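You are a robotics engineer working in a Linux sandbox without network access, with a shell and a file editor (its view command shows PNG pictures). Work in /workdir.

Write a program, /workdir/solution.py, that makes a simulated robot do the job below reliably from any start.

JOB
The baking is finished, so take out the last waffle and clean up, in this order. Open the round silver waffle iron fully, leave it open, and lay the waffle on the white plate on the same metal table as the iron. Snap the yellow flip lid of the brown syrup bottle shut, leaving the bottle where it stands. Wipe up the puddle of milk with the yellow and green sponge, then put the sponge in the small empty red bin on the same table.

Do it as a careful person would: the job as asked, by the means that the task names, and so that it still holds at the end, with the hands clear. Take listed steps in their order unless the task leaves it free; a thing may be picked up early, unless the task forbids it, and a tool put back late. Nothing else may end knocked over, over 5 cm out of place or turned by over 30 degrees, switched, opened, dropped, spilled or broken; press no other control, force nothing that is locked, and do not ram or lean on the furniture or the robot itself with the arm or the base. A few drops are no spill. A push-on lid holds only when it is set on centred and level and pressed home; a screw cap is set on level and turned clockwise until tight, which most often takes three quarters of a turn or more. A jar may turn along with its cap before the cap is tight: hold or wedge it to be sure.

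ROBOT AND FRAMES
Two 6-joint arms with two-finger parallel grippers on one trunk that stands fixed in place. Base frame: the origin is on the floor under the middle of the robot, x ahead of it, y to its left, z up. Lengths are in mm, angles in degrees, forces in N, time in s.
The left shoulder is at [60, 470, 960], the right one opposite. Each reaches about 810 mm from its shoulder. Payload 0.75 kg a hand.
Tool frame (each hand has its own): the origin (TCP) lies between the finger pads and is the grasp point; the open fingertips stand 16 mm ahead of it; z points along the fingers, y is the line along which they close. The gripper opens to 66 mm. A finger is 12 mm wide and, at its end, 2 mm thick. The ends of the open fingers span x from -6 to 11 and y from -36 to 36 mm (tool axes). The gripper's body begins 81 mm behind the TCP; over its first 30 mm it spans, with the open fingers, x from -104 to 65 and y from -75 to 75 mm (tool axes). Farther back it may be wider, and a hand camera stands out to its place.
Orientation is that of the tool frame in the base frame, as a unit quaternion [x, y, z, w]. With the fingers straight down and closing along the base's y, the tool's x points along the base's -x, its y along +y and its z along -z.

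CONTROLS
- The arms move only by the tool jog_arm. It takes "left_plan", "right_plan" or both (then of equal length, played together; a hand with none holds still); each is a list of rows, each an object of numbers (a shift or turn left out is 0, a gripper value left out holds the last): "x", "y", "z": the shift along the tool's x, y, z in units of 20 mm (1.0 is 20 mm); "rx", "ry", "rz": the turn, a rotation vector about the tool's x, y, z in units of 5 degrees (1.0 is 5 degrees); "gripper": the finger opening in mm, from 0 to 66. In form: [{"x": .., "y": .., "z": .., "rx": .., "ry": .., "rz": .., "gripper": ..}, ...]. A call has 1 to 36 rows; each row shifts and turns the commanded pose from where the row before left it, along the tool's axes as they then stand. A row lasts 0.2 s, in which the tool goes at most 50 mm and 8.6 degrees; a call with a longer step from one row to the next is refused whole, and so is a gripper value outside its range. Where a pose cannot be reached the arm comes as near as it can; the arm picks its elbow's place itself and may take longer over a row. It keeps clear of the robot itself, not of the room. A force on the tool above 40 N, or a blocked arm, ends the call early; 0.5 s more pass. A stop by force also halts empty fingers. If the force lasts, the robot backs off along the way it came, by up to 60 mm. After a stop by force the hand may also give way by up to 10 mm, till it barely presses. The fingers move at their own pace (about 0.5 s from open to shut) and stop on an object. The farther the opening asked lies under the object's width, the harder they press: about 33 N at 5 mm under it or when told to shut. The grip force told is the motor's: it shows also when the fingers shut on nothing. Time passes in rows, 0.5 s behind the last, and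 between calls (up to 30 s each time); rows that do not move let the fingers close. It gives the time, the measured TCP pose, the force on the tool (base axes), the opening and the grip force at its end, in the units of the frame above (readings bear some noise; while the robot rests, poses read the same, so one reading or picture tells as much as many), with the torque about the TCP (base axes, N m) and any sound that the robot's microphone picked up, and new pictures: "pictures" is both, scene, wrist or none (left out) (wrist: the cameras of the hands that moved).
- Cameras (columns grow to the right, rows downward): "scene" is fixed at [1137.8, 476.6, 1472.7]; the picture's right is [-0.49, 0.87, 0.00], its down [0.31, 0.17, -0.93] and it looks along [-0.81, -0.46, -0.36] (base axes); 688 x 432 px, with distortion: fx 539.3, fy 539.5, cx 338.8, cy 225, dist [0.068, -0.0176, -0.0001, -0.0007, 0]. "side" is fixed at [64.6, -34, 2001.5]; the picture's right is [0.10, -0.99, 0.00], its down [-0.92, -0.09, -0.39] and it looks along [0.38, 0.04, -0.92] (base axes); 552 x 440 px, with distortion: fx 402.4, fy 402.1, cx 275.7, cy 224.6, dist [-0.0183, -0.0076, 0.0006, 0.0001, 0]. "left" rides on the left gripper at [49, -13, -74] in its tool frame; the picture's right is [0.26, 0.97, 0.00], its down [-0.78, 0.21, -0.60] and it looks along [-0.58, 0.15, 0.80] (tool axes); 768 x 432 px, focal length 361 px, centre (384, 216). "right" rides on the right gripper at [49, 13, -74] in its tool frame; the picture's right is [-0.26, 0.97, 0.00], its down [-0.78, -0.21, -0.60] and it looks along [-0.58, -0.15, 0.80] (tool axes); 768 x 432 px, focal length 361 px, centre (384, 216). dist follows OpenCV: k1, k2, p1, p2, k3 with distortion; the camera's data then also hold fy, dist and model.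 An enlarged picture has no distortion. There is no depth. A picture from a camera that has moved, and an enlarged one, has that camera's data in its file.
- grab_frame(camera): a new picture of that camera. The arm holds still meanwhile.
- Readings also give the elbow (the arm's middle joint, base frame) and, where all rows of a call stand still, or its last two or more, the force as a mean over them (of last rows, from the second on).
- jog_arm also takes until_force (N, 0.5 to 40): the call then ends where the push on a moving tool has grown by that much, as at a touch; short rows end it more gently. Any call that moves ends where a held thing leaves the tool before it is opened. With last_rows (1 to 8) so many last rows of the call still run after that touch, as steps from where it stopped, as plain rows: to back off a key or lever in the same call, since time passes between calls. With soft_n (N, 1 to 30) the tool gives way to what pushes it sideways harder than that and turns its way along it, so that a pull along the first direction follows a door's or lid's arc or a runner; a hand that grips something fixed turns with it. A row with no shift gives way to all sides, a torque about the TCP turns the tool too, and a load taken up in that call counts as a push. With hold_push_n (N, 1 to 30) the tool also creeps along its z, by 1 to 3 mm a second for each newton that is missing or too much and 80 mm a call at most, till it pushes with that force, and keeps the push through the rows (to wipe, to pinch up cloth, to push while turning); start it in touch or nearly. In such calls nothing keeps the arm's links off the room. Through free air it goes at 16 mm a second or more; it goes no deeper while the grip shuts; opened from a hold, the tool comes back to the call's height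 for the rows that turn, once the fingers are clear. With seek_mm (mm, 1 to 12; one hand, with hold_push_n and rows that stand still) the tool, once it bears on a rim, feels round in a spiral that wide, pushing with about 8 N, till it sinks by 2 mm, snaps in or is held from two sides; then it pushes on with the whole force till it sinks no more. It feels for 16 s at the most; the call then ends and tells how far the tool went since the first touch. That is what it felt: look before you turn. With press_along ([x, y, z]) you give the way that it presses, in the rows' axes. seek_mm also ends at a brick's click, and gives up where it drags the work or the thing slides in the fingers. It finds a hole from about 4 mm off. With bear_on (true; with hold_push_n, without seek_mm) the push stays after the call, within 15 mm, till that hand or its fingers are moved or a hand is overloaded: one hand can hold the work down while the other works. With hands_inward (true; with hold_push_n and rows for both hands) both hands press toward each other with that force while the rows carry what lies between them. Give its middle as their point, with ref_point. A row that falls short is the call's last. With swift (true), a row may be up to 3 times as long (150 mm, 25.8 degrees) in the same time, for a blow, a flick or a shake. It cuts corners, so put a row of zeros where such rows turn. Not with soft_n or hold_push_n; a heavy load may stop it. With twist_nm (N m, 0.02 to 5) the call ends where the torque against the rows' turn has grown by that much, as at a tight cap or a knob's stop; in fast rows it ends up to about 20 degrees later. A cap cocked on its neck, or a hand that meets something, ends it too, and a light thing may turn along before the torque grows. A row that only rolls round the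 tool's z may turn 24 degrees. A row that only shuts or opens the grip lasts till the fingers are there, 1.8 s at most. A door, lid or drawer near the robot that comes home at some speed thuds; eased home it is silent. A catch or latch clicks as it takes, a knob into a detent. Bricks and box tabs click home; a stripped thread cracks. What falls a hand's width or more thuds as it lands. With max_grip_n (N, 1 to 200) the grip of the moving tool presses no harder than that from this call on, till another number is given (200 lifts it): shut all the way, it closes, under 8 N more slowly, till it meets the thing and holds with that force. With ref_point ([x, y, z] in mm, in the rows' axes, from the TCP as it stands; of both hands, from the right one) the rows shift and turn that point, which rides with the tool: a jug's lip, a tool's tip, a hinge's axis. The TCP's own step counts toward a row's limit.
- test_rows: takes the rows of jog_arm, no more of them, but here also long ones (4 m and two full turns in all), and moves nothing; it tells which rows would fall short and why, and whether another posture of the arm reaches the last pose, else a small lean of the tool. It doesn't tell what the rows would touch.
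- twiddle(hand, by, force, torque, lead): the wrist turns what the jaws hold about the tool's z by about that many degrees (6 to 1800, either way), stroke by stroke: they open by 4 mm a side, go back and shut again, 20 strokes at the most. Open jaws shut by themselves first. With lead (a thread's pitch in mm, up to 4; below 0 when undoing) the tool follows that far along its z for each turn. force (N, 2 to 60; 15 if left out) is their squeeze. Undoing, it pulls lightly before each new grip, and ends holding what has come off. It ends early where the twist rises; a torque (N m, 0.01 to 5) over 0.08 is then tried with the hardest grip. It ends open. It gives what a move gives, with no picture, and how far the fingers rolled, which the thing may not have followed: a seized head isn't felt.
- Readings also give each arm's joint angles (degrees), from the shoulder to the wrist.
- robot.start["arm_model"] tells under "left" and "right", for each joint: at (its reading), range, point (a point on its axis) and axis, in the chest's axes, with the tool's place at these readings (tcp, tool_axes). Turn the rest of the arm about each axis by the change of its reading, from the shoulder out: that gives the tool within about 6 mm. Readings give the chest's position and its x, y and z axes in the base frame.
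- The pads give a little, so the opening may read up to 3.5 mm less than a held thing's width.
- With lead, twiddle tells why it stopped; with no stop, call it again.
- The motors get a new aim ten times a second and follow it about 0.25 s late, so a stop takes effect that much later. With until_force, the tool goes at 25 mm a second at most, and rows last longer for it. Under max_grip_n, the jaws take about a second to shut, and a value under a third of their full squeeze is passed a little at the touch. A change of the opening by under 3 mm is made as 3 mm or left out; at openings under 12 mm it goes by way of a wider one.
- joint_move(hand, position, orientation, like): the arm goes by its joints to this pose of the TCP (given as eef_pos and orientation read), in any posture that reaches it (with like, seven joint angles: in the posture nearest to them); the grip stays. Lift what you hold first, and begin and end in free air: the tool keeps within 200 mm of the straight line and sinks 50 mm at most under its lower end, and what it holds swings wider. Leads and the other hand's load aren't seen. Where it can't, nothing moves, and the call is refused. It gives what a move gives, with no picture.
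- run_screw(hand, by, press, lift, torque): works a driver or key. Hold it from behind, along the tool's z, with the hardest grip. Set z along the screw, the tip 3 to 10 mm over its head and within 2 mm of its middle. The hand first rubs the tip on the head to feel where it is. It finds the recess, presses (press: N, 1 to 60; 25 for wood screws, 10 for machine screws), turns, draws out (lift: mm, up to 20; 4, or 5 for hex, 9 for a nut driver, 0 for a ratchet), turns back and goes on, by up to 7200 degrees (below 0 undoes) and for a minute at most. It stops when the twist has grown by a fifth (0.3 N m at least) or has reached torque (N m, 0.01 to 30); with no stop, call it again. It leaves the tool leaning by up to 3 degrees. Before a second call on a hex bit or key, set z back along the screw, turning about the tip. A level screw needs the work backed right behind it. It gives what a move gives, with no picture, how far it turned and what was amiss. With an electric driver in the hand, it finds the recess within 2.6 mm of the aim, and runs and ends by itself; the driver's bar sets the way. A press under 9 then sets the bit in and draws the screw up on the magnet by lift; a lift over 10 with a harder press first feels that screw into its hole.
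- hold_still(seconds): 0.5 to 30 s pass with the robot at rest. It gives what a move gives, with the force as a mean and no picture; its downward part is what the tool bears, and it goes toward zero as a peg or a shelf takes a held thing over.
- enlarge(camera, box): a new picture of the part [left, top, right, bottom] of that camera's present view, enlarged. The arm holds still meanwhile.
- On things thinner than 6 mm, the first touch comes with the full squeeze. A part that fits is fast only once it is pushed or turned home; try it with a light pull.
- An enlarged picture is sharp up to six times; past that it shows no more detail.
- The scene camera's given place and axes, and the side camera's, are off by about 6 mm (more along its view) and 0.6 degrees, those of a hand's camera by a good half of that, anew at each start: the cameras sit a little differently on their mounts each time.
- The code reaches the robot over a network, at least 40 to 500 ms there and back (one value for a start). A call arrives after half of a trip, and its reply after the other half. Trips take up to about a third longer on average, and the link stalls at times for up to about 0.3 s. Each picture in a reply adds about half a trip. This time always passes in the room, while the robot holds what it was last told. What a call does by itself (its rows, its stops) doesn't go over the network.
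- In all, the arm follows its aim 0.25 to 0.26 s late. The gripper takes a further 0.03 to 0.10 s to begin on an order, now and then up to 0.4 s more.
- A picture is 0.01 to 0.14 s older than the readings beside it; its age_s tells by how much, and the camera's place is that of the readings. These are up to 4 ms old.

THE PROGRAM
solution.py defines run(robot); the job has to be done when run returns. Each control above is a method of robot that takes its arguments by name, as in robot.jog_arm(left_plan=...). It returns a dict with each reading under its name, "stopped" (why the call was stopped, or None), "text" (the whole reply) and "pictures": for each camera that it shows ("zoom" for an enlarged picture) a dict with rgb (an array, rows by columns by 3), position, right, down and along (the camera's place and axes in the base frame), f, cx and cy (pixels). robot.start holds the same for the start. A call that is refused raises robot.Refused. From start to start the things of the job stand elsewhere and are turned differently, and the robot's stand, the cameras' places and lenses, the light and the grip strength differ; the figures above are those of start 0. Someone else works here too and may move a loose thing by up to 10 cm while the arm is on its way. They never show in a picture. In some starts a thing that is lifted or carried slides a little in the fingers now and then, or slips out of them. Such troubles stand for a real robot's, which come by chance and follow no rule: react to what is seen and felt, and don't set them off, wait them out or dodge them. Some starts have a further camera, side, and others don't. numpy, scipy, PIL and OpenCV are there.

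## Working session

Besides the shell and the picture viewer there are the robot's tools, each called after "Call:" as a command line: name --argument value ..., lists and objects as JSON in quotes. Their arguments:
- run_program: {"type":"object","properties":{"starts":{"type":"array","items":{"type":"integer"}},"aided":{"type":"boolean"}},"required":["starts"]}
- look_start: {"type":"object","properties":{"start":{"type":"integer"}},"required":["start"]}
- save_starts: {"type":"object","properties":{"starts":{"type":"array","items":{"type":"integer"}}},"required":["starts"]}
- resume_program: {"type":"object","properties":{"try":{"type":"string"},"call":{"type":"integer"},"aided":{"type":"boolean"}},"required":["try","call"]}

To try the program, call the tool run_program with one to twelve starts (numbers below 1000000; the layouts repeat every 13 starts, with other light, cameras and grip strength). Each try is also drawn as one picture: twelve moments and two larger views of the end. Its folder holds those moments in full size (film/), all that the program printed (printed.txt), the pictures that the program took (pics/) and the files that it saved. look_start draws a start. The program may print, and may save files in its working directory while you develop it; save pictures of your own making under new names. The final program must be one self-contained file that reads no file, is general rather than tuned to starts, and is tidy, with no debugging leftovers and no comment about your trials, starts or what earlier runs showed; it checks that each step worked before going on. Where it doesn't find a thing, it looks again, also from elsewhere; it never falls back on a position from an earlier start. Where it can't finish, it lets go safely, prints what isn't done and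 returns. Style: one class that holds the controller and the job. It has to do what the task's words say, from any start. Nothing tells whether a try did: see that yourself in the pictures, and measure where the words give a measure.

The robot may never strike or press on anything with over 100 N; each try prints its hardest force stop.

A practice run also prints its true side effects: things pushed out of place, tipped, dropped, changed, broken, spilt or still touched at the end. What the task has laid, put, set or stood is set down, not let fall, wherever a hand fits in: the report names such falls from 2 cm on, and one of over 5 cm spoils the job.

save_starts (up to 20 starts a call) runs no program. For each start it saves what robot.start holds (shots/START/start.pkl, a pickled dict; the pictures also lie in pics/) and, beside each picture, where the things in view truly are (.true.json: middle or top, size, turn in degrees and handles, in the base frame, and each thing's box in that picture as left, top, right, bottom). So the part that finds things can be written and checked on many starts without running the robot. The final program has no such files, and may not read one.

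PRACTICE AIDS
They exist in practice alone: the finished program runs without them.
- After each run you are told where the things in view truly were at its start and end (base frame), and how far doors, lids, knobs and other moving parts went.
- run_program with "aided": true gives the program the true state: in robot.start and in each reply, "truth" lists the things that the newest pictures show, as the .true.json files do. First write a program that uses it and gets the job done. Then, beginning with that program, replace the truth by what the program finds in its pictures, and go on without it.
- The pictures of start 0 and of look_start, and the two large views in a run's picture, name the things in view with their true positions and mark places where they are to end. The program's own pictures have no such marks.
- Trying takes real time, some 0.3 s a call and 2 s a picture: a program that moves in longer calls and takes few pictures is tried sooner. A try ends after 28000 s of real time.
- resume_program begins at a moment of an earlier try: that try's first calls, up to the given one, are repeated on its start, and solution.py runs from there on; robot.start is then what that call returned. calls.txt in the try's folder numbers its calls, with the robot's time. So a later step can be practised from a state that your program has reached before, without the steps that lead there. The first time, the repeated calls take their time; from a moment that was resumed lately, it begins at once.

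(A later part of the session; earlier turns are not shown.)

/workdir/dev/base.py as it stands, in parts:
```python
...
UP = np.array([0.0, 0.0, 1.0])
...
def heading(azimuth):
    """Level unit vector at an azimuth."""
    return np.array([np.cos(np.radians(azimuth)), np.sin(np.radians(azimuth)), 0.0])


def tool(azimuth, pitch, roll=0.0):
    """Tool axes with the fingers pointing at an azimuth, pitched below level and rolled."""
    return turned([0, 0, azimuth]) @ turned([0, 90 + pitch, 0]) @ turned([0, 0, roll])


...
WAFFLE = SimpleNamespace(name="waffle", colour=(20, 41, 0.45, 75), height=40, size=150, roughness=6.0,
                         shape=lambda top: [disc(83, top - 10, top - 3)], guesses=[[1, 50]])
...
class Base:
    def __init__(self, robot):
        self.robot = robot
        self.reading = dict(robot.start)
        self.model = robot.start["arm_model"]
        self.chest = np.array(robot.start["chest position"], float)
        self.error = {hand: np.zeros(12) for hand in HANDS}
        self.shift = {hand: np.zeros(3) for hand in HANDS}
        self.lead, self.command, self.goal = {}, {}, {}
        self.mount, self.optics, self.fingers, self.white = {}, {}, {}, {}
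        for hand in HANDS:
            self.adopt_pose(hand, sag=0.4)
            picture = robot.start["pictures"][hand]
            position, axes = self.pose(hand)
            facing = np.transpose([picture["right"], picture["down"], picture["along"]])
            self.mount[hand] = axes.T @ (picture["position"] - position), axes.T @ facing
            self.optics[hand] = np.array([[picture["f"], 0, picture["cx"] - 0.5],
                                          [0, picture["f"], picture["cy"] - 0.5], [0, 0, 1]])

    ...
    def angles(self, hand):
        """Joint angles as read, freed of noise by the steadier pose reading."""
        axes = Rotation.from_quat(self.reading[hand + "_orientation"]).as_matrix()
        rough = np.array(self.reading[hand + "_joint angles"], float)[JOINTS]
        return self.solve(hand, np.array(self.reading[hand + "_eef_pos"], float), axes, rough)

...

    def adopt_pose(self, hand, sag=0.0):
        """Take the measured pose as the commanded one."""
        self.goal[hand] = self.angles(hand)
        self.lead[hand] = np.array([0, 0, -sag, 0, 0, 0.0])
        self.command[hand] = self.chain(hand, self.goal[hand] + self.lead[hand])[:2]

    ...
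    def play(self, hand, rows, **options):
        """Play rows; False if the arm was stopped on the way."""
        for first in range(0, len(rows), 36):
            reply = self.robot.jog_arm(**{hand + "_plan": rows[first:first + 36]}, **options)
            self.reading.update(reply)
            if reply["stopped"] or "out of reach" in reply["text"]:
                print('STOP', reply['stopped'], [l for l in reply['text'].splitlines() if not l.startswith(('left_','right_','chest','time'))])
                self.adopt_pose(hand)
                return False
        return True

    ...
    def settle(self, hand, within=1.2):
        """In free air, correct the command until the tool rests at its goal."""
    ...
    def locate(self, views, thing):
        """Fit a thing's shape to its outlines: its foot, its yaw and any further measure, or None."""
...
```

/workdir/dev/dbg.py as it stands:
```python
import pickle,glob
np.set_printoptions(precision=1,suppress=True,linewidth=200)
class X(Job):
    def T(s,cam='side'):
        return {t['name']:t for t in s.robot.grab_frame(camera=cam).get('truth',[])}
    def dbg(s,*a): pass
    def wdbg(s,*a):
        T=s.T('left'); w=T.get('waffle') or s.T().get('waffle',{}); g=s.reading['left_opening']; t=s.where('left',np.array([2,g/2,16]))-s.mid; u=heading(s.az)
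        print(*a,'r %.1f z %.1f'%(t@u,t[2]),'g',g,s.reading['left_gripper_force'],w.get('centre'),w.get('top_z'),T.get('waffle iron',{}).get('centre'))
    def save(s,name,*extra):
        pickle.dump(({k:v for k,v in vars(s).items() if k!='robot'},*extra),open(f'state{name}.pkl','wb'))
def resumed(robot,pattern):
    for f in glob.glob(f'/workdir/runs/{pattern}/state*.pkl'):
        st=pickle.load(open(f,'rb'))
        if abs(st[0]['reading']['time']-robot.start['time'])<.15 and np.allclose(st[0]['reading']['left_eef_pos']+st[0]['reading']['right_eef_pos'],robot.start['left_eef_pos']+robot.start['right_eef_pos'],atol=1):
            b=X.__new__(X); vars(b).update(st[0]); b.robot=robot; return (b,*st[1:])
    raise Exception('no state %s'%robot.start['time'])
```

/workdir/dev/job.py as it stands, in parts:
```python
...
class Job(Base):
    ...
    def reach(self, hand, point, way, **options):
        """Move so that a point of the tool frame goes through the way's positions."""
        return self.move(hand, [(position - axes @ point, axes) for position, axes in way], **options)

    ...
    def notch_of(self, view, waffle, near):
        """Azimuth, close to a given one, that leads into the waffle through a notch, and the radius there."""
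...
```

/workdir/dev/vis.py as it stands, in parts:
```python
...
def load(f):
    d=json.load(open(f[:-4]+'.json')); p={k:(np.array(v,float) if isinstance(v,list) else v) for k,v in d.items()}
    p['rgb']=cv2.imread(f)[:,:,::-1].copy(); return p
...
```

```bash
cd /workdir; ls runs/019_start4 runs/019_start4/film runs/019_start4/pics | head -120; tail -30 runs/019_start4/printed.txt; nproc
```

```text
runs/019_start4:
calls.txt
film
film.png
pics
printed.txt
solution.py
state.pkl

runs/019_start4/film:
00_0s.png
01_11s.png
02_30s.png
03_49s.png
04_60s.png
05_72s.png
06_97s.png
07_109s.png
08_125s.png
09_139s.png
10_156s.png
11_173s.png

runs/019_start4/pics:
000_left.json
000_left.png
000_right.json
000_right.png
000_scene.json
000_scene.png
000_side.json
000_side.png
003_left.json
003_left.png
007_left.json
007_left.png
010_left.json
010_left.png
014_left.json
014_left.png
017_left.json
017_left.png
021_left.json
021_left.png
024_left.json
024_left.png
028_left.json
028_left.png
031_left.json
031_left.png
035_left.json
035_left.png
038_left.json
038_left.png
043_right.json
043_right.png
047_right.json
047_right.png
050_right.json
050_right.png
054_right.json
054_right.png
057_right.json
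057_right.png
061_right.json
061_right.png
064_right.json
064_right.png
068_right.json
068_right.png
071_right.json
071_right.png
075_right.json
075_right.png
078_right.json
078_right.png
082_right.json
082_right.png
109_left.json
109_left.png
113_left.json
113_left.png
116_left.json
116_left.png
117_side.json
117_side.png
126_left.json
126_left.png
129_left.json
129_left.png
131_left.json
131_left.png
133_left.json
133_left.png
135_left.json
135_left.png
137_left.json
137_left.png
139_left.json
139_left.png
142_left.json
142_left.png
144_left.json
144_left.png
146_left.json
146_left.png
148_left.json
148_left.png
150_left.json
150_left.png
153_left.json
153_left.png
154_scene.json
154_scene.png
156_left.json
156_left.png
158_left.json
158_left.png
160_left.json
160_left.png
left [-0.  -0.2  0.2  1.5 -1.3 -0.4  1.3  3.7 -0.5 -0.3  0.2  0. ] 2395 0.44
right [ 0.   0.1  0.1  3.1  2.5  3.5 -0.7  2.5 -0.7  0.  -0.1  0. ] 2368 0.36
   plate [392.  82.] 0.72 0.22
   waffle [487.8 -88.1  -2.   53.5] 381 0.95
-51.594107641768375 78.08034709827112
down r -85.5 z 8.6 g 65.3 0.1 [491.0, -100.0, 897.0] 904.0 [485.0, -100.0, 876.0]
in r -66.4 z 0.4 g 66.0 0.1 [496.0, -108.0, 897.0] 904.0 [485.0, -101.0, 876.0]
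flat r -61.6 z 2.7 g 66.0 0.1 [497.0, -109.0, 897.0] 906.0 [485.0, -101.0, 876.0]
50 r -61.4 z 2.9 g 51.3 0.6 [497.0, -109.0, 897.0] 905.0 [485.0, -100.0, 876.0]
36 r -61.7 z 2.9 g 38.2 0.3 [497.0, -109.0, 897.0] 906.0 [485.0, -100.0, 876.0]
26 r -60.8 z 3.0 g 26.0 0.0 [497.0, -109.0, 897.0] 906.0 [485.0, -100.0, 876.0]
18 r -60.9 z 2.6 g 19.1 0.0 [497.0, -109.0, 897.0] 905.0 [485.0, -100.0, 876.0]
8 r -60.4 z 4.0 g 8.1 4.6 [497.0, -109.0, 897.0] 905.0 [485.0, -100.0, 876.0]
0 r -60.5 z 4.1 g 7.8 4.0 [497.0, -109.0, 897.0] 905.0 [485.0, -100.0, 876.0]
up r -64.1 z 23.3 g 3.0 12.8 [492.0, -105.0, 901.0] 922.0 [485.0, -100.0, 876.0]
up r -66.5 z 61.5 g 2.8 13.1 [484.0, -100.0, 920.0] 960.0 [484.0, -100.0, 876.0]
up r -65.7 z 120.2 g 2.8 13.0 [473.0, -87.0, 959.0] 1020.0 [484.0, -100.0, 876.0]
up r -71.3 z 186.4 g 2.8 13.0 [466.0, -77.0, 1021.0] 1087.0 [484.0, -100.0, 876.0]
over r 31.7 z 218.5 g 2.8 12.2 [433.0, 14.0, 1011.0] 1078.0 [484.0, -100.0, 876.0]
STOP None ["left hand out of reach, approached as far as the arm can: row 4 (row 4: the arm can't take that pose from this posture; short by 4.0 mm and 0.0 degrees)", "left joints allow a turn about the tool's z of: [220.0, -160.0]"]
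lay r 35.2 z 183.6 g 2.8 12.5 [437.0, 11.0, 978.0] 1043.0 [484.0, -100.0, 876.0]
STOP None ["left hand out of reach, approached as far as the arm can: row 1 (row 1: the arm can't take that pose from this posture; short by 3.0 mm and 1.0 degrees)", "left joints allow a turn about the tool's z of: [220.0, -180.0]"]
lay r 33.7 z 180.5 g 2.8 12.4 [439.0, 11.0, 976.0] 1040.0 [484.0, -100.0, 876.0]
STOP None ["left hand out of reach, approached as far as the arm can: row 1 (row 1: the arm can't take that pose from this posture; short by 8.0 mm and 2.0 degrees)", "left joints allow a turn about the tool's z of: [210.0, -190.0]"]
lay r 33.0 z 178.8 g 2.8 12.7 [439.0, 11.0, 975.0] 1039.0 [484.0, -100.0, 876.0]
lay r -59.4 z 49.5 g 2.8 12.4 [395.0, 62.0, 878.0] 910.0 [484.0, -100.0, 876.0]
lay r -65.4 z 28.2 g 2.8 11.7 [392.0, 65.0, 868.0] 888.0 [484.0, -100.0, 876.0]
open r -65.5 z 24.2 g 21.6 0.1 [394.0, 63.0, 867.0] 883.0 [484.0, -100.0, 876.0]
out r -124.2 z 77.1 g 21.6 0.1 [394.0, 63.0, 866.0] 877.0 [484.0, -100.0, 876.0]
[395.0, 70.0, 860.0]
2
```

View /workdir/start0/pics/000_scene.png

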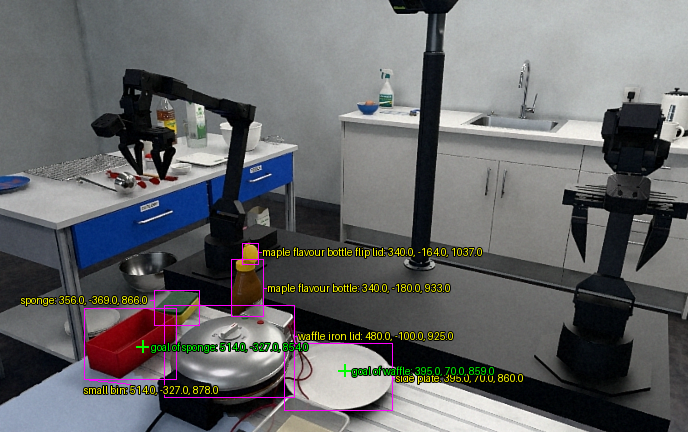

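View /workdir/runs/019_start21/film.png

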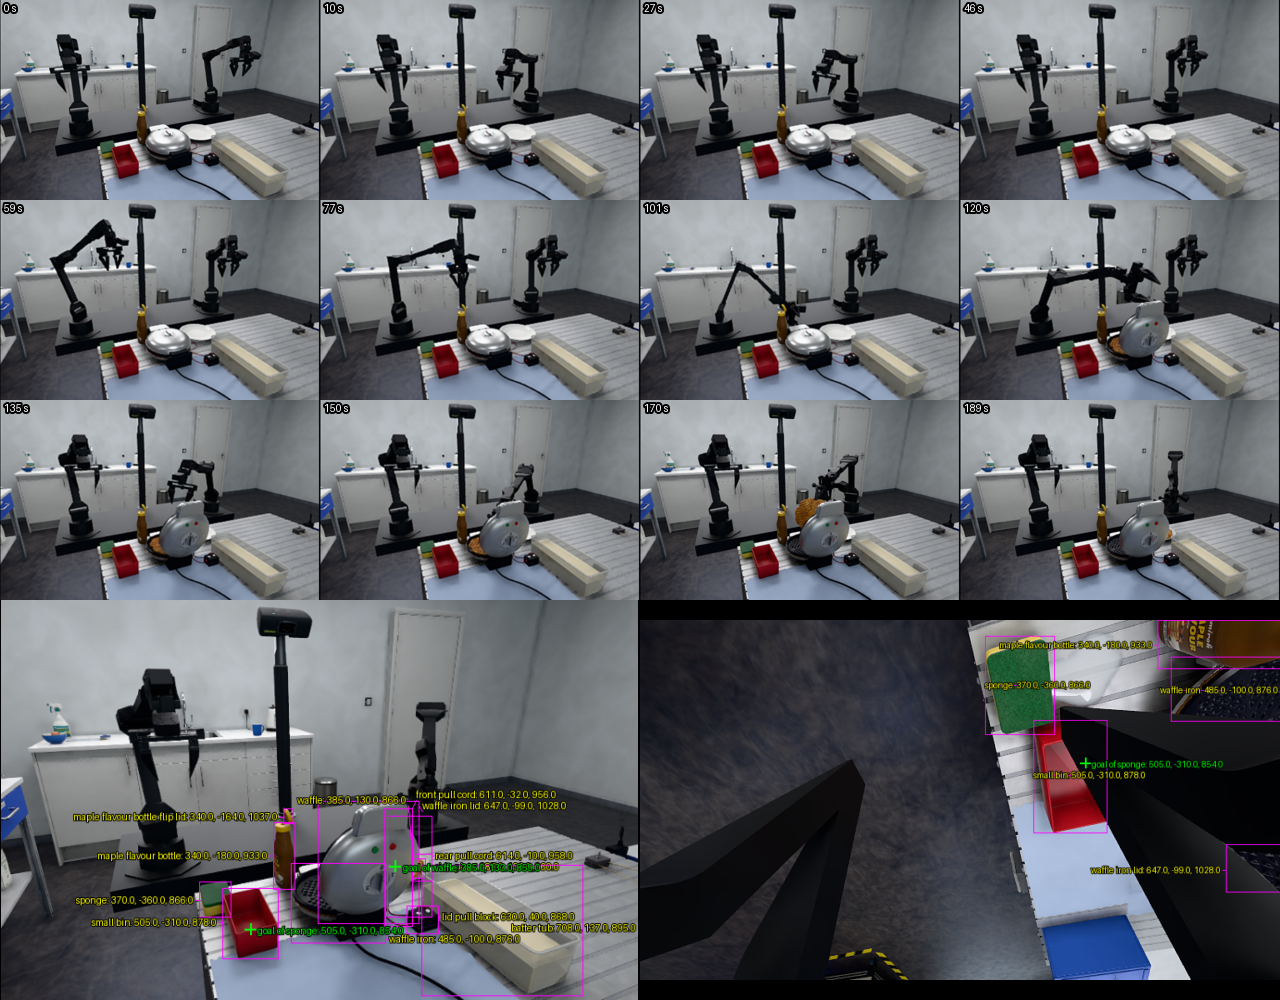

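```bash
cd /workdir && tail -40 runs/021_start21/printed.txt; tail -30 runs/020_start4/printed.txt; tail -20 runs/022_start4/printed.txt
```

```text
   waffle [489.3 -98.   -0.2  55.1] 380 0.94
in r -65.5 z 2.1 g 39.9 0.1 [497.0, -108.0, 897.0] 904.0 [485.0, -101.0, 876.0]
flat r -56.7 z 3.0 g 39.9 0.0 [499.0, -110.0, 897.0] 905.0 [485.0, -101.0, 876.0]
19 r -55.6 z 2.8 g 18.6 0.1 [499.0, -110.0, 897.0] 905.0 [485.0, -101.0, 876.0]
shut r -55.2 z 3.8 g 11.8 3.3 [499.0, -110.0, 897.0] 904.0 [485.0, -101.0, 876.0]
[(11.4, 2.7), (8.4, 4.4), (8.4, 4.3), (8.4, 4.0)]
up r -59.0 z 11.1 g 8.0 3.7 [497.0, -107.0, 898.0] 910.0 [485.0, -101.0, 876.0]
up r -58.5 z 27.2 g 8.0 2.9 [497.0, -107.0, 904.0] 927.0 [485.0, -101.0, 876.0]
up r -59.9 z 59.4 g 3.4 12.3 [491.0, -100.0, 916.0] 959.0 [485.0, -101.0, 876.0]
up r -67.1 z 119.2 g 3.0 11.7 [475.0, -82.0, 955.0] 1020.0 [485.0, -101.0, 876.0]
[(3.0, 11.5), (3.0, 11.5), (3.0, 11.6), (3.0, 11.2)]
   waffle [487.8 -88.1  -2.   53.5] 381 0.95
in r -66.4 z 0.3 g 39.8 0.1 [496.0, -108.0, 897.0] 904.0 [485.0, -101.0, 876.0]
flat r -58.0 z 1.8 g 40.0 0.0 [498.0, -110.0, 898.0] 905.0 [485.0, -101.0, 876.0]
19 r -56.7 z 1.0 g 19.3 0.4 [498.0, -111.0, 897.0] 905.0 [485.0, -101.0, 876.0]
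shut r -55.4 z 3.1 g 11.3 2.8 [498.0, -111.0, 897.0] 905.0 [485.0, -101.0, 876.0]
[(11.0, 2.8), (7.6, 5.0), (7.4, 4.7), (7.4, 3.5)]
up r -58.6 z 13.5 g 7.1 2.8 [497.0, -109.0, 899.0] 914.0 [485.0, -101.0, 877.0]
up r -57.8 z 29.4 g 6.9 1.9 [496.0, -109.0, 905.0] 931.0 [485.0, -101.0, 877.0]
up r -59.1 z 61.1 g 2.5 16.1 [489.0, -103.0, 918.0] 961.0 [485.0, -101.0, 877.0]
up r -66.4 z 120.2 g 2.3 16.3 [472.0, -84.0, 956.0] 1022.0 [485.0, -101.0, 877.0]
[(2.3, 16.1), (2.3, 15.5), (2.3, 16.2), (2.3, 15.8)]
   waffle [487.8 -88.1  -2.   53.5] 381 0.95
in r -66.6 z 0.2 g 40.0 0.1 [497.0, -108.0, 897.0] 904.0 [485.0, -101.0, 876.0]
flat r -57.7 z 1.7 g 40.0 0.7 [499.0, -110.0, 898.0] 905.0 [485.0, -100.0, 876.0]
19 r -57.5 z 1.3 g 19.3 0.1 [499.0, -110.0, 898.0] 905.0 [485.0, -100.0, 876.0]
shut r -53.7 z 6.0 g 6.2 4.9 [499.0, -111.0, 897.0] 905.0 [485.0, -100.0, 876.0]
[(6.0, 4.0), (5.8, 3.6), (5.8, 3.3), (5.8, 3.8)]
STOP stopped in row 2 (left hand): the held thing left the tool; the commanded pose is now the measured one ["left joints allow a turn about the tool's z of: [270.0, -80.0]", 'stopped in row 2 (left hand): the held thing left the tool; the commanded pose is now the measured one']
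up r -57.7 z 15.2 g 5.5 2.5 [498.0, -109.0, 899.0] 912.0 [485.0, -100.0, 876.0]
up r -54.0 z 44.9 g 4.6 0.1 [496.0, -107.0, 897.0] 905.0 [485.0, -100.0, 876.0]
up r -57.9 z 77.7 g 4.6 0.1 [496.0, -107.0, 897.0] 904.0 [485.0, -100.0, 876.0]
up r -67.5 z 136.9 g 4.6 0.0 [496.0, -107.0, 897.0] 904.0 [485.0, -100.0, 876.0]
[(4.6, 0.0), (4.6, 0.0), (4.6, 0.0), (4.6, 0.1)]
hang r -129.7 z 183.9 g 4.6 0.1 [496.0, -107.0, 897.0] 904.0 [485.0, -100.0, 876.0]
[(4.6, 0.0), (4.6, 0.0), (4.6, 0.0), (4.6, 0.1)]
hang r -129.7 z 183.9 g 4.6 0.1 [496.0, -107.0, 897.0] 904.0 [485.0, -100.0, 876.0]
[(4.6, 0.0), (4.6, 0.0), (4.6, 0.1), (4.6, 0.0)]
hang r -129.7 z 183.9 g 4.6 0.1 [496.0, -107.0, 897.0] 904.0 [485.0, -100.0, 876.0]
[(4.6, 0.0), (4.6, 0.3), (4.6, 0.1), (4.6, 0.1)]
hang r -129.7 z 183.9 g 4.6 0.1 [496.0, -107.0, 897.0] 904.0 [485.0, -100.0, 876.0]
```

```bash
cd /workdir && python3 - <<'E'
s=open('dev/base.py').read()
s=s.replace('''            self.adopt_pose(hand, sag=0.4)
''','''            self.lead[hand] = np.array([0, 0, -0.4, 0, 0, 0])
            self.adopt_pose(hand)
''')
s=s.replace('''    def adopt_pose(self, hand, sag=0.0):
        """Take the measured pose as the commanded one."""
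        self.goal[hand] = self.angles(hand)
        self.lead[hand] = np.array([0, 0, -sag, 0, 0, 0.0])
''','''    def adopt_pose(self, hand):
        """Take the measured pose as the one that was aimed at."""
        self.goal[hand] = self.angles(hand)
''')
s=s.replace('''                self.adopt_pose(hand)
                return False
''','''                if "left the tool" not in reply["text"]:
                    self.lead[hand] = np.zeros(6)
                self.adopt_pose(hand)
                return False
''')
open('dev/base.py','w').write(s)
E
cat > dev/e9.py <<'E'
def run(robot):
    b,V,_=resumed(robot,'019_*')
    w=b.locate(V,WAFFLE); b.az,r=b.notch_of(V[1],w,-52); b.mid=mid=w.foot+40*UP; u=heading(b.az)
    steep,flat=tool(b.az,55,-90),tool(b.az,42,-90); tip=lambda g:np.array([2,g/2,16])
    p=mid-(r+8)*u
    b.reach('left',tip(40),[(p+60*UP,flat),(p+24*UP,steep)],opening=40); b.settle('left')
    b.reach('left',tip(40),[(p+4*u-2*UP,steep),(mid-66*u-3*UP,steep)],step=5); b.wdbg('in')
    p=mid-56*u-2*UP
    b.reach('left',tip(40),[(p,flat)],turn=2); b.wdbg('flat')
    for g in(29,19): b.reach('left',tip(g),[(p,flat)],step=4,opening=g)
    b.reach('left',tip(14),[(p,flat)],opening=0,max_grip_n=4); b.wdbg('shut')
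    def hold():
        L=[]
        for i in range(3): o=robot.hold_still(seconds=.7); L.append((o['left_opening'],o['left_gripper_force']))
        b.reading.update(o); print(L)
    hold()
    low=tool(-74,18,-90); v=heading(-74)
    b.reach('left',tip(8),[(mid-58*u+10*UP,tool(-67,33,-90))],step=5,turn=1.5); b.wdbg('a')
    b.reach('left',tip(8),[(mid-58*u+24*UP,low)],step=5,turn=1.5); b.wdbg('b'); robot.grab_frame(camera='scene')
    p=mid-58*u+24*UP
    b.reach('left',tip(22),[(p+4*u,low)],step=3,opening=22); b.wdbg('open')
    p=mid-28*u+22*UP
    b.reach('left',tip(22),[(p,low)],step=4); b.wdbg('adv')
    b.reach('left',tip(14),[(p,low)],opening=0,max_grip_n=4); b.wdbg('shut'); hold()
    for up in(15,40,70,100,130):
        b.reach('left',tip(10),[(p+up*UP-.1*up*u,low)],step=10); b.wdbg('up')
    hold(); robot.enlarge(camera='scene',box=[150,150,500,400]); robot.hold_still(seconds=10); hold(); b.wdbg('hang')
E
cat dev/base.py dev/job.py dev/dbg.py dev/e9.py > solution.py
```

```text
(no output)
```

Call:
resume_program --try "019_start21" --call 96 --aided true

```text
start 21: the program ran to its end; ended at 202 s after 46 calls; force stops 0; side effects: sponge was laid on the spill, not wiped over it; picture: runs/023_start21/film.png
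truly, at the start (base frame, mm): waffle iron lid middle [480.0, -100.0, 925.0], turned to -0.0 degrees (shut 0.0, open 100.0); side plate middle [385.0, 133.0, 860.0], turned -84.0 degrees; maple flavour bottle flip lid middle [340.0, -164.0, 1037.0], turned to 70.0 degrees (shut 0.0, open 150.0); sponge middle [370.0, -360.0, 866.0]; red bin top [505.0, -310.0, 854.0], turned -90.0 degrees; maple flavour bottle middle [340.0, -180.0, 933.0], turned 0.0 degrees; small bin middle [505.0, -310.0, 878.0], turned -90.0 degrees
truly, at the end (base frame, mm): waffle iron lid middle [649.0, -100.0, 1027.0], turned to 100.0 degrees (shut 0.0, open 100.0); waffle middle [494.0, -105.0, 897.0]; side plate middle [385.0, 133.0, 860.0], turned -84.0 degrees; maple flavour bottle flip lid middle [340.0, -164.0, 1037.0], turned to 70.0 degrees (shut 0.0, open 150.0); sponge middle [370.0, -360.0, 866.0]; red bin top [505.0, -310.0, 854.0], turned -90.0 degrees; front pull cord middle [612.0, -35.0, 956.0]; waffle iron middle [488.0, -107.0, 876.0], turned -88.0 degrees; rear pull cord middle [614.0, -12.0, 958.0]; maple flavour bottle middle [340.0, -180.0, 933.0], turned 0.0 degrees; browning dial middle [676.0, -99.0, 1012.0], turned to 0.0 degrees (shut 0.0, open 240.0); lid pull block middle [629.0, 38.0, 868.0], turned -89.0 degrees; small bin middle [505.0, -310.0, 878.0], turned -90.0 degrees; waffle iron cord middle [759.0, -73.0, 862.0]; paper towel middle [756.0, -69.0, 852.0], its own corners [[559.0, 62.0, 851.0], [566.0, -208.0, 851.0], [947.0, -203.0, 850.0], [948.0, 66.0, 854.0]], 100% lying open; batter tub middle [708.0, 137.0, 895.0], turned -90.0 degrees
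truly, parts that move: waffle iron lid turns from 0 (shut) to 100 (open) degrees: -0 at the start, -0 to 100 on the way, 100 at the end; maple flavour bottle flip lid turns from 0 (shut) to 150 (open) degrees: 70 at the start, 70 to 70 on the way, 70 at the end; browning dial turns from 0 (shut) to 240 (open) degrees: 0 at the start, 0 to 0 on the way, 0 at the end
   waffle [489.3 -98.   -0.2  55.1] 380 0.94
in r -66.0 z 2.1 g 39.9 0.0 [497.0, -108.0, 897.0] 904.0 [485.0, -100.0, 876.0]
flat r -56.8 z 2.9 g 39.9 0.3 [499.0, -110.0, 897.0] 905.0 [485.0, -101.0, 876.0]
shut r -55.7 z 3.1 g 11.8 3.6 [499.0, -110.0, 897.0] 904.0 [485.0, -101.0, 876.0]
[(11.4, 2.9), (11.4, 2.8), (11.4, 2.2)]
a r -58.4 z 11.2 g 6.5 4.8 [494.0, -109.0, 898.0] 910.0 [485.0, -101.0, 876.0]
b r -58.7 z 19.3 g 6.1 3.0 [492.0, -109.0, 901.0] 917.0 [485.0, -101.0, 876.0]
open r -54.9 z 18.6 g 22.0 0.3 [494.0, -111.0, 900.0] 918.0 [485.0, -101.0, 877.0]
adv r -28.8 z 19.2 g 22.0 0.1 [502.0, -122.0, 899.0] 924.0 [488.0, -107.0, 876.0]
shut r -27.2 z 23.0 g 5.7 6.0 [502.0, -122.0, 899.0] 925.0 [488.0, -107.0, 876.0]
[(5.3, 5.2), (5.3, 4.7), (5.3, 5.0)]
up r -30.0 z 39.8 g 4.9 4.2 [501.0, -120.0, 904.0] 942.0 [488.0, -107.0, 876.0]
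up r -32.9 z 62.3 g 4.6 3.1 [500.0, -120.0, 915.0] 962.0 [488.0, -107.0, 876.0]
STOP stopped in row 4 (left hand): the held thing left the tool; the commanded pose is now the measured one ["left joints allow a turn about the tool's z of: [160.0, -190.0]", 'stopped in row 4 (left hand): the held thing left the tool; the commanded pose is now the measured one']
up r -34.2 z 99.5 g 0.0 16.1 [494.0, -105.0, 897.0] 906.0 [488.0, -107.0, 876.0]
up r -36.9 z 104.4 g 0.0 15.8 [494.0, -105.0, 897.0] 906.0 [488.0, -107.0, 876.0]
up r -38.7 z 134.3 g 0.0 15.9 [494.0, -105.0, 897.0] 906.0 [488.0, -107.0, 876.0]
[(0.0, 16.2), (0.0, 16.5), (0.0, 15.6)]
[(0.0, 16.5), (0.0, 16.3), (0.0, 15.5)]
hang r -38.7 z 144.7 g 0.0 15.5 [494.0, -105.0, 897.0] 906.0 [488.0, -107.0, 876.0]
```

```bash
cd /workdir && ls runs/023_start21/pics/*.png | tail -22 | tr '\n' ' '; cat dev/m.py; python3 - <<'E'
import glob,cv2,numpy as np
fs=[f for f in sorted(glob.glob('runs/023_start21/pics/*_left.png'))][-14:]
print(fs)
ims=[cv2.resize(cv2.imread(f)[40:290,200:600],None,fx=1.25,fy=1.25) for f in fs[:9]]
cv2.imwrite('view/a.png',np.vstack([np.hstack(ims[i:i+3]) for i in (0,3,6)]))
E
```

```text
runs/023_start21/pics/121_left.png runs/023_start21/pics/124_left.png runs/023_start21/pics/128_left.png runs/023_start21/pics/134_left.png runs/023_start21/pics/136_left.png runs/023_start21/pics/138_scene.png runs/023_start21/pics/140_left.png runs/023_start21/pics/142_left.png runs/023_start21/pics/144_left.png runs/023_start21/pics/150_left.png runs/023_start21/pics/152_left.png runs/023_start21/pics/154_left.png runs/023_start21/pics/156_left.png runs/023_start21/pics/159_left.png runs/023_start21/pics/163_zoom.png runs/023_start21/pics/169_left.png import sys,cv2,numpy as np,os
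# m.py out cols width files...
out,cols,W=sys.argv[1],int(sys.argv[2]),int(sys.argv[3])
if os.path.exists(out): os.remove(out)
ims=[]
for f in sys.argv[4:]:
    im=cv2.imread(f); s=W/im.shape[1]; im=cv2.resize(im,(W,int(im.shape[0]*s)),interpolation=cv2.INTER_AREA if s<1 else cv2.INTER_CUBIC)
    cv2.putText(im,'/'.join(f.replace('/pics','').replace('runs/','').split('/')[-2:])[:-4],(3,14),0,0.45,(0,255,255),1); ims.append(im)
rows=[]
for i in range(0,len(ims),cols):
    r=ims[i:i+cols]; H=max(x.shape[0] for x in r); c=np.zeros((H,W*cols,3),np.uint8)
    for j,x in enumerate(r): c[:x.shape[0],j*W:(j+1)*W]=x
    rows.append(c)
cv2.imwrite(out,np.vstack(rows))
['runs/023_start21/pics/121_left.png', 'runs/023_start21/pics/124_left.png', 'runs/023_start21/pics/128_left.png', 'runs/023_start21/pics/134_left.png', 'runs/023_start21/pics/136_left.png', 'runs/023_start21/pics/140_left.png', 'runs/023_start21/pics/142_left.png', 'runs/023_start21/pics/144_left.png', 'runs/023_start21/pics/150_left.png', 'runs/023_start21/pics/152_left.png', 'runs/023_start21/pics/154_left.png', 'runs/023_start21/pics/156_left.png', 'runs/023_start21/pics/159_left.png', 'runs/023_start21/pics/169_left.png']
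```

View /workdir/view/a.png

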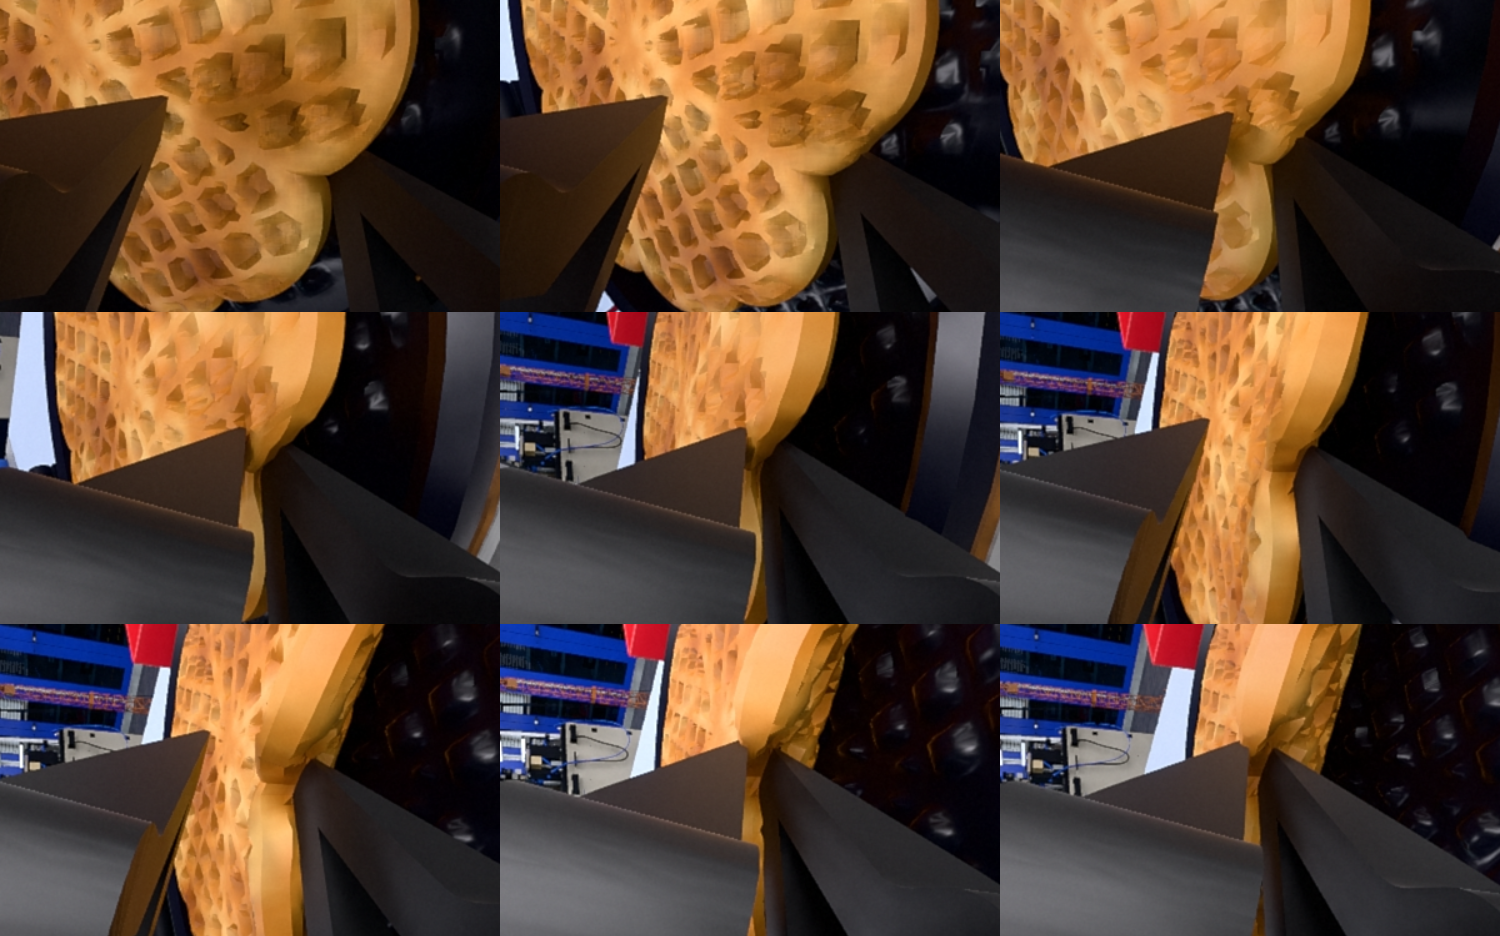

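```bash
cd /workdir && python3 - <<'E'
s=open('dev/e9.py').read()
a=s.index("    low=tool(-74"); 
s=s[:a]+'''    low=tool(-62,36,-90); v=low[:,2]
    p=mid-58*u+28*UP
    b.reach('left',tip(8),[(p,low)],step=5,turn=1.5); b.wdbg('b')
    b.reach('left',tip(24),[(p+2*v,low)],step=3,opening=24); b.wdbg('open')
    for d in(10,18,26): b.reach('left',tip(24),[(p+d*v,low)],step=4); b.wdbg('adv')
    p=p+26*v
    b.reach('left',tip(16),[(p,low)],opening=0,max_grip_n=4); b.wdbg('shut'); hold()
    for up in(15,40,70,100,130):
        b.reach('left',tip(10),[(p+up*UP-.1*up*u,low)],step=10); b.wdbg('up')
    hold(); robot.enlarge(camera='scene',box=[150,150,500,400]); robot.hold_still(seconds=10); hold(); b.wdbg('hang')
'''
open('dev/e9.py','w').write(s)
E
cat dev/base.py dev/job.py dev/dbg.py dev/e9.py > solution.py
cat > dev/z.py <<'E'
import glob,cv2,numpy as np,sys
# z.py run cam first count [x0 y0 x1 y1 scale cols]
fs=sorted(glob.glob(f'/workdir/runs/{sys.argv[1]}/pics/*_{sys.argv[2]}.png')); a=int(sys.argv[3]); n=int(sys.argv[4]); fs=fs[a:][:n]
x0,y0,x1,y1,s,c=[float(v) for v in sys.argv[5:]] or (200,40,600,290,1,3)
print([f.split('/')[-1] for f in fs]); c=int(c)
ims=[cv2.resize(cv2.imread(f)[int(y0):int(y1),int(x0):int(x1)],None,fx=s,fy=s,interpolation=cv2.INTER_AREA if s<1 else cv2.INTER_CUBIC) for f in fs]
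for i,f in zip(ims,fs): cv2.putText(i,f.split('/')[-1][:3],(3,14),0,0.45,(0,255,255),1)
while len(ims)%c: ims.append(ims[0]*0)
cv2.imwrite('/workdir/view/a.png',np.vstack([np.hstack(ims[i:i+c]) for i in range(0,len(ims),c)]))
E
```

```text
(no output)
```

Call:
resume_program --try "019_start21" --call 96 --aided true

```text
start 21: the program ran to its end; ended at 203 s after 51 calls; force stops 0; side effects: waffle is still touched; sponge was laid on the spill, not wiped over it; picture: runs/024_start21/film.png
truly, at the start (base frame, mm): waffle iron lid middle [480.0, -100.0, 925.0], turned to -0.0 degrees (shut 0.0, open 100.0); side plate middle [385.0, 133.0, 860.0], turned -84.0 degrees; maple flavour bottle flip lid middle [340.0, -164.0, 1037.0], turned to 70.0 degrees (shut 0.0, open 150.0); sponge middle [370.0, -360.0, 866.0]; red bin top [505.0, -310.0, 854.0], turned -90.0 degrees; maple flavour bottle middle [340.0, -180.0, 933.0], turned 0.0 degrees; small bin middle [505.0, -310.0, 878.0], turned -90.0 degrees
truly, at the end (base frame, mm): waffle iron lid middle [647.0, -99.0, 1028.0], turned to 100.0 degrees (shut 0.0, open 100.0); waffle middle [464.0, -88.0, 982.0]; side plate middle [385.0, 133.0, 860.0], turned -84.0 degrees; maple flavour bottle flip lid middle [340.0, -164.0, 1037.0], turned to 70.0 degrees (shut 0.0, open 150.0); sponge middle [370.0, -360.0, 866.0]; red bin top [505.0, -310.0, 854.0], turned -90.0 degrees; front pull cord middle [611.0, -33.0, 956.0]; waffle iron middle [485.0, -101.0, 876.0], turned -89.0 degrees; rear pull cord middle [614.0, -10.0, 958.0]; maple flavour bottle middle [340.0, -180.0, 933.0], turned 0.0 degrees; browning dial middle [674.0, -99.0, 1013.0], turned to 0.0 degrees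 (shut 0.0, open 240.0); lid pull block middle [630.0, 40.0, 868.0], turned -90.0 degrees; small bin middle [505.0, -310.0, 878.0], turned -90.0 degrees; waffle iron cord middle [757.0, -73.0, 862.0]; batter tub middle [708.0, 137.0, 895.0], turned -90.0 degrees; paper towel middle [755.0, -69.0, 851.0], its own corners [[560.0, 65.0, 851.0], [562.0, -205.0, 851.0], [948.0, -203.0, 850.0], [947.0, 66.0, 854.0]], 100% lying open
truly, parts that move: waffle iron lid turns from 0 (shut) to 100 (open) degrees: -0 at the start, -0 to 100 on the way, 100 at the end; maple flavour bottle flip lid turns from 0 (shut) to 150 (open) degrees: 70 at the start, 70 to 70 on the way, 70 at the end; browning dial turns from 0 (shut) to 240 (open) degrees: 0 at the start, 0 to 0 on the way, 0 at the end
   waffle [489.3 -98.   -0.2  55.1] 380 0.94
in r -65.8 z 2.1 g 39.9 0.5 [497.0, -108.0, 897.0] 904.0 [485.0, -101.0, 876.0]
flat r -56.5 z 2.8 g 39.9 0.0 [499.0, -111.0, 897.0] 905.0 [485.0, -101.0, 876.0]
shut r -55.2 z 3.5 g 11.8 3.2 [498.0, -111.0, 897.0] 904.0 [485.0, -101.0, 876.0]
[(11.8, 2.9), (11.4, 2.7), (11.4, 2.7)]
b r -58.6 z 28.6 g 7.6 2.4 [496.0, -109.0, 903.0] 927.0 [485.0, -101.0, 876.0]
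open r -57.5 z 25.7 g 24.7 0.3 [498.0, -110.0, 900.0] 921.0 [485.0, -101.0, 876.0]
adv r -52.5 z 16.2 g 24.7 0.8 [498.0, -113.0, 898.0] 912.0 [485.0, -101.0, 876.0]
adv r -45.6 z 11.2 g 24.7 1.7 [499.0, -114.0, 898.0] 909.0 [485.0, -101.0, 876.0]
adv r -39.9 z 6.1 g 25.1 1.8 [500.0, -116.0, 897.0] 905.0 [485.0, -101.0, 876.0]
shut r -37.7 z 6.2 g 8.7 3.3 [500.0, -116.0, 897.0] 905.0 [485.0, -101.0, 876.0]
[(8.4, 2.9), (3.8, 11.2), (3.4, 9.5)]
up r -38.8 z 29.5 g 3.8 5.0 [498.0, -115.0, 902.0] 930.0 [485.0, -101.0, 876.0]
up r -40.8 z 55.5 g 3.8 5.3 [497.0, -114.0, 915.0] 956.0 [485.0, -101.0, 876.0]
up r -44.0 z 86.2 g 3.8 4.2 [486.0, -113.0, 934.0] 987.0 [485.0, -101.0, 876.0]
up r -46.4 z 115.0 g 3.4 4.3 [479.0, -103.0, 952.0] 1017.0 [485.0, -101.0, 876.0]
up r -49.6 z 145.3 g 3.4 3.2 [465.0, -88.0, 973.0] 1049.0 [485.0, -101.0, 876.0]
[(3.4, 3.2), (3.4, 3.5), (3.4, 3.3)]
[(3.4, 3.8), (3.4, 2.9), (3.4, 2.8)]
hang r -49.6 z 155.4 g 3.4 2.8 [464.0, -88.0, 982.0] 1059.0 [485.0, -101.0, 876.0]
```

```bash
cd /workdir && python3 dev/z.py 024_start21 left -13 12 200 40 600 290 0.9 4
```

```text
['133_left.png', '138_left.png', '141_left.png', '143_left.png', '145_left.png', '147_left.png', '149_left.png', '155_left.png', '157_left.png', '159_left.png', '161_left.png', '164_left.png']
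```

View /workdir/view/a.png

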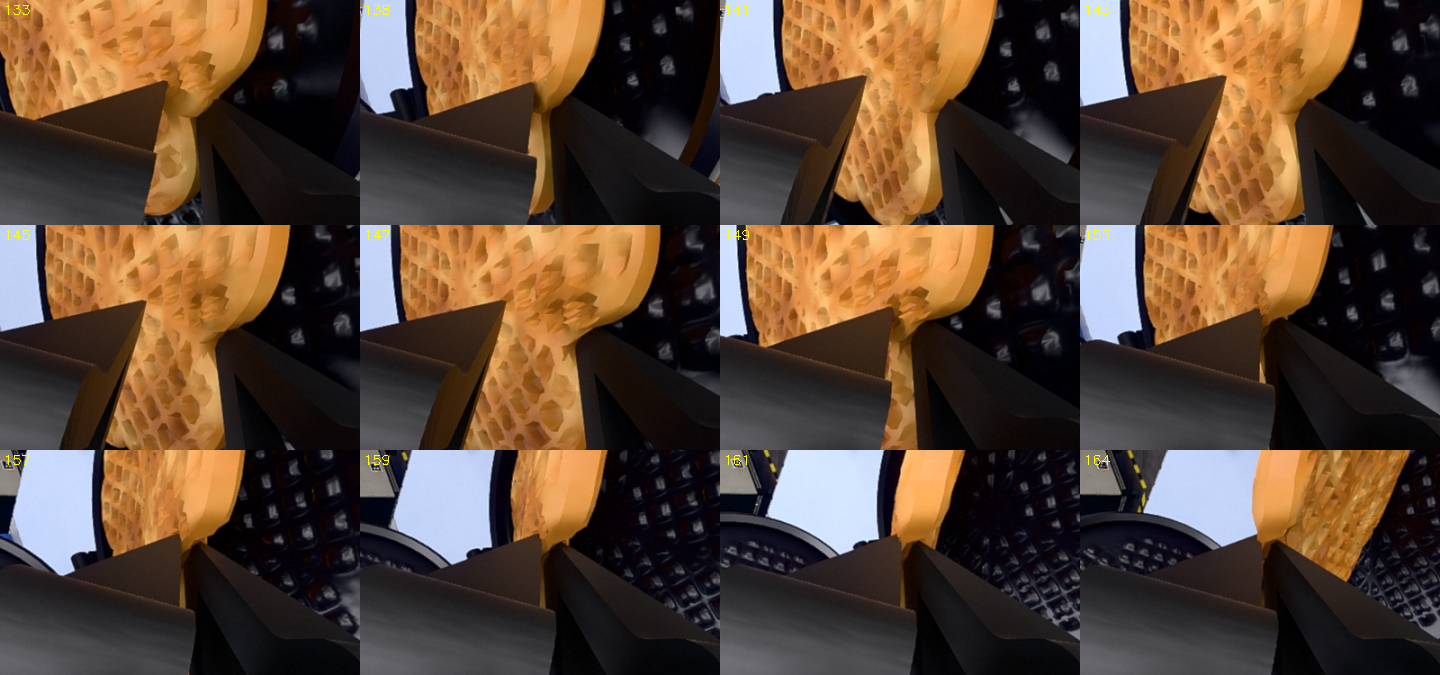

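```bash
cd /workdir && python3 dev/z.py 019_start21 left -3 3 100 0 700 400 0.85 3; python3 - <<'E'
import pickle
st=pickle.load(open('runs/019_start21/state.pkl','rb'))
for k,v in st[2].items(): print(k,{a:b for a,b in v.items() if a not in('name','box')})
E
```

```text
['164_left.png', '166_left.png', '168_left.png']
waffle iron lid {'centre': [647.0, -100.0, 1027.0], 'handles': [[668.0, -100.0, 1147.0]], 'moves': 'turns', 'axis': [0.0, 1.0, 0.0], 'pivot': [607.0, -100.0, 906.0], 'now': 100.0, 'shut_open': [0.0, 100.0]}
waffle {'centre': [491.0, -100.0, 897.0], 'corners': [[576.0, -93.0, 897.0], [471.0, -17.0, 897.0], [407.0, -106.0, 897.0], [511.0, -182.0, 897.0]], 'top_z': 904.0}
side plate {'centre': [385.0, 133.0, 860.0], 'size': [200.0, 197.0, 20.0], 'yaw': -84.0, 'tilt': 0, 'foot_top_z': [850.0, 870.0]}
maple flavour bottle flip lid {'centre': [340.0, -164.0, 1037.0], 'handles': [[340.0, -174.0, 1055.0]], 'moves': 'turns', 'axis': [-1.0, 0.0, 0.0], 'pivot': [340.0, -161.0, 1017.0], 'now': 70.0, 'shut_open': [0.0, 150.0]}
sponge {'centre': [370.0, -360.0, 866.0], 'corners': [[415.0, -390.0, 879.0], [415.0, -330.0, 853.0], [325.0, -330.0, 853.0], [325.0, -390.0, 853.0]], 'top_z': 882.0}
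red bin {'top': [505.0, -310.0, 854.0], 'size': [74.0, 142.0], 'yaw': -90.0}
maple flavour bottle {'centre': [340.0, -180.0, 933.0], 'size': [72.0, 46.0, 166.0], 'yaw': 0.0, 'tilt': 0, 'foot_top_z': [850.0, 1016.0]}
waffle iron {'centre': [485.0, -100.0, 876.0], 'size': [208.0, 262.0, 52.0], 'yaw': -90.0, 'tilt': 0, 'foot_top_z': [850.0, 903.0]}
front pull cord {'centre': [611.0, -33.0, 956.0], 'corners': [[668.0, -48.0, 1143.0], [628.0, 14.0, 863.0], [558.0, -30.0, 852.0], [567.0, -46.0, 852.0]], 'top_z': 1143.0}
rear pull cord {'centre': [614.0, -10.0, 958.0], 'corners': [[665.0, -45.0, 1127.0], [630.0, 68.0, 870.0], [585.0, 29.0, 852.0], [602.0, -34.0, 913.0]], 'top_z': 1127.0}
browning dial {'centre': [674.0, -100.0, 1012.0], 'handles': [[678.0, -100.0, 1012.0]], 'moves': 'turns', 'axis': [-0.99, 0.0, 0.17], 'pivot': [670.0, -100.0, 1013.0], 'now': 0.0, 'shut_open': [0.0, 240.0]}
lid pull block {'centre': [630.0, 40.0, 868.0], 'size': [50.0, 38.0, 34.0], 'yaw': -90.0, 'tilt': 0, 'foot_top_z': [851.0, 885.0]}
small bin {'centre': [505.0, -310.0, 878.0], 'size': [82.0, 150.0, 56.0], 'yaw': -90.0, 'tilt': 0, 'foot_top_z': [850.0, 907.0]}
waffle iron cord {'centre': [756.0, -74.0, 862.0], 'corners': [[879.0, -57.0, 866.0], [864.0, -28.0, 854.0], [618.0, -130.0, 870.0], [618.0, -130.0, 870.0]], 'top_z': 870.0}
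paper towel {'centre': [754.0, -69.0, 851.0], 'corners': [[948.0, -203.0, 850.0], [947.0, 66.0, 854.0], [560.0, 66.0, 851.0], [561.0, -204.0, 851.0]], 'top_z': 859.0, 'own_corners': [[560.0, 66.0, 851.0], [561.0, -204.0, 851.0], [948.0, -203.0, 850.0], [947.0, 66.0, 854.0]], 'lies_open': 1.0}
batter tub {'centre': [708.0, 137.0, 895.0], 'size': [113.0, 290.0, 90.0], 'yaw': -90.0, 'tilt': 0, 'foot_top_z': [850.0, 940.0]}
```

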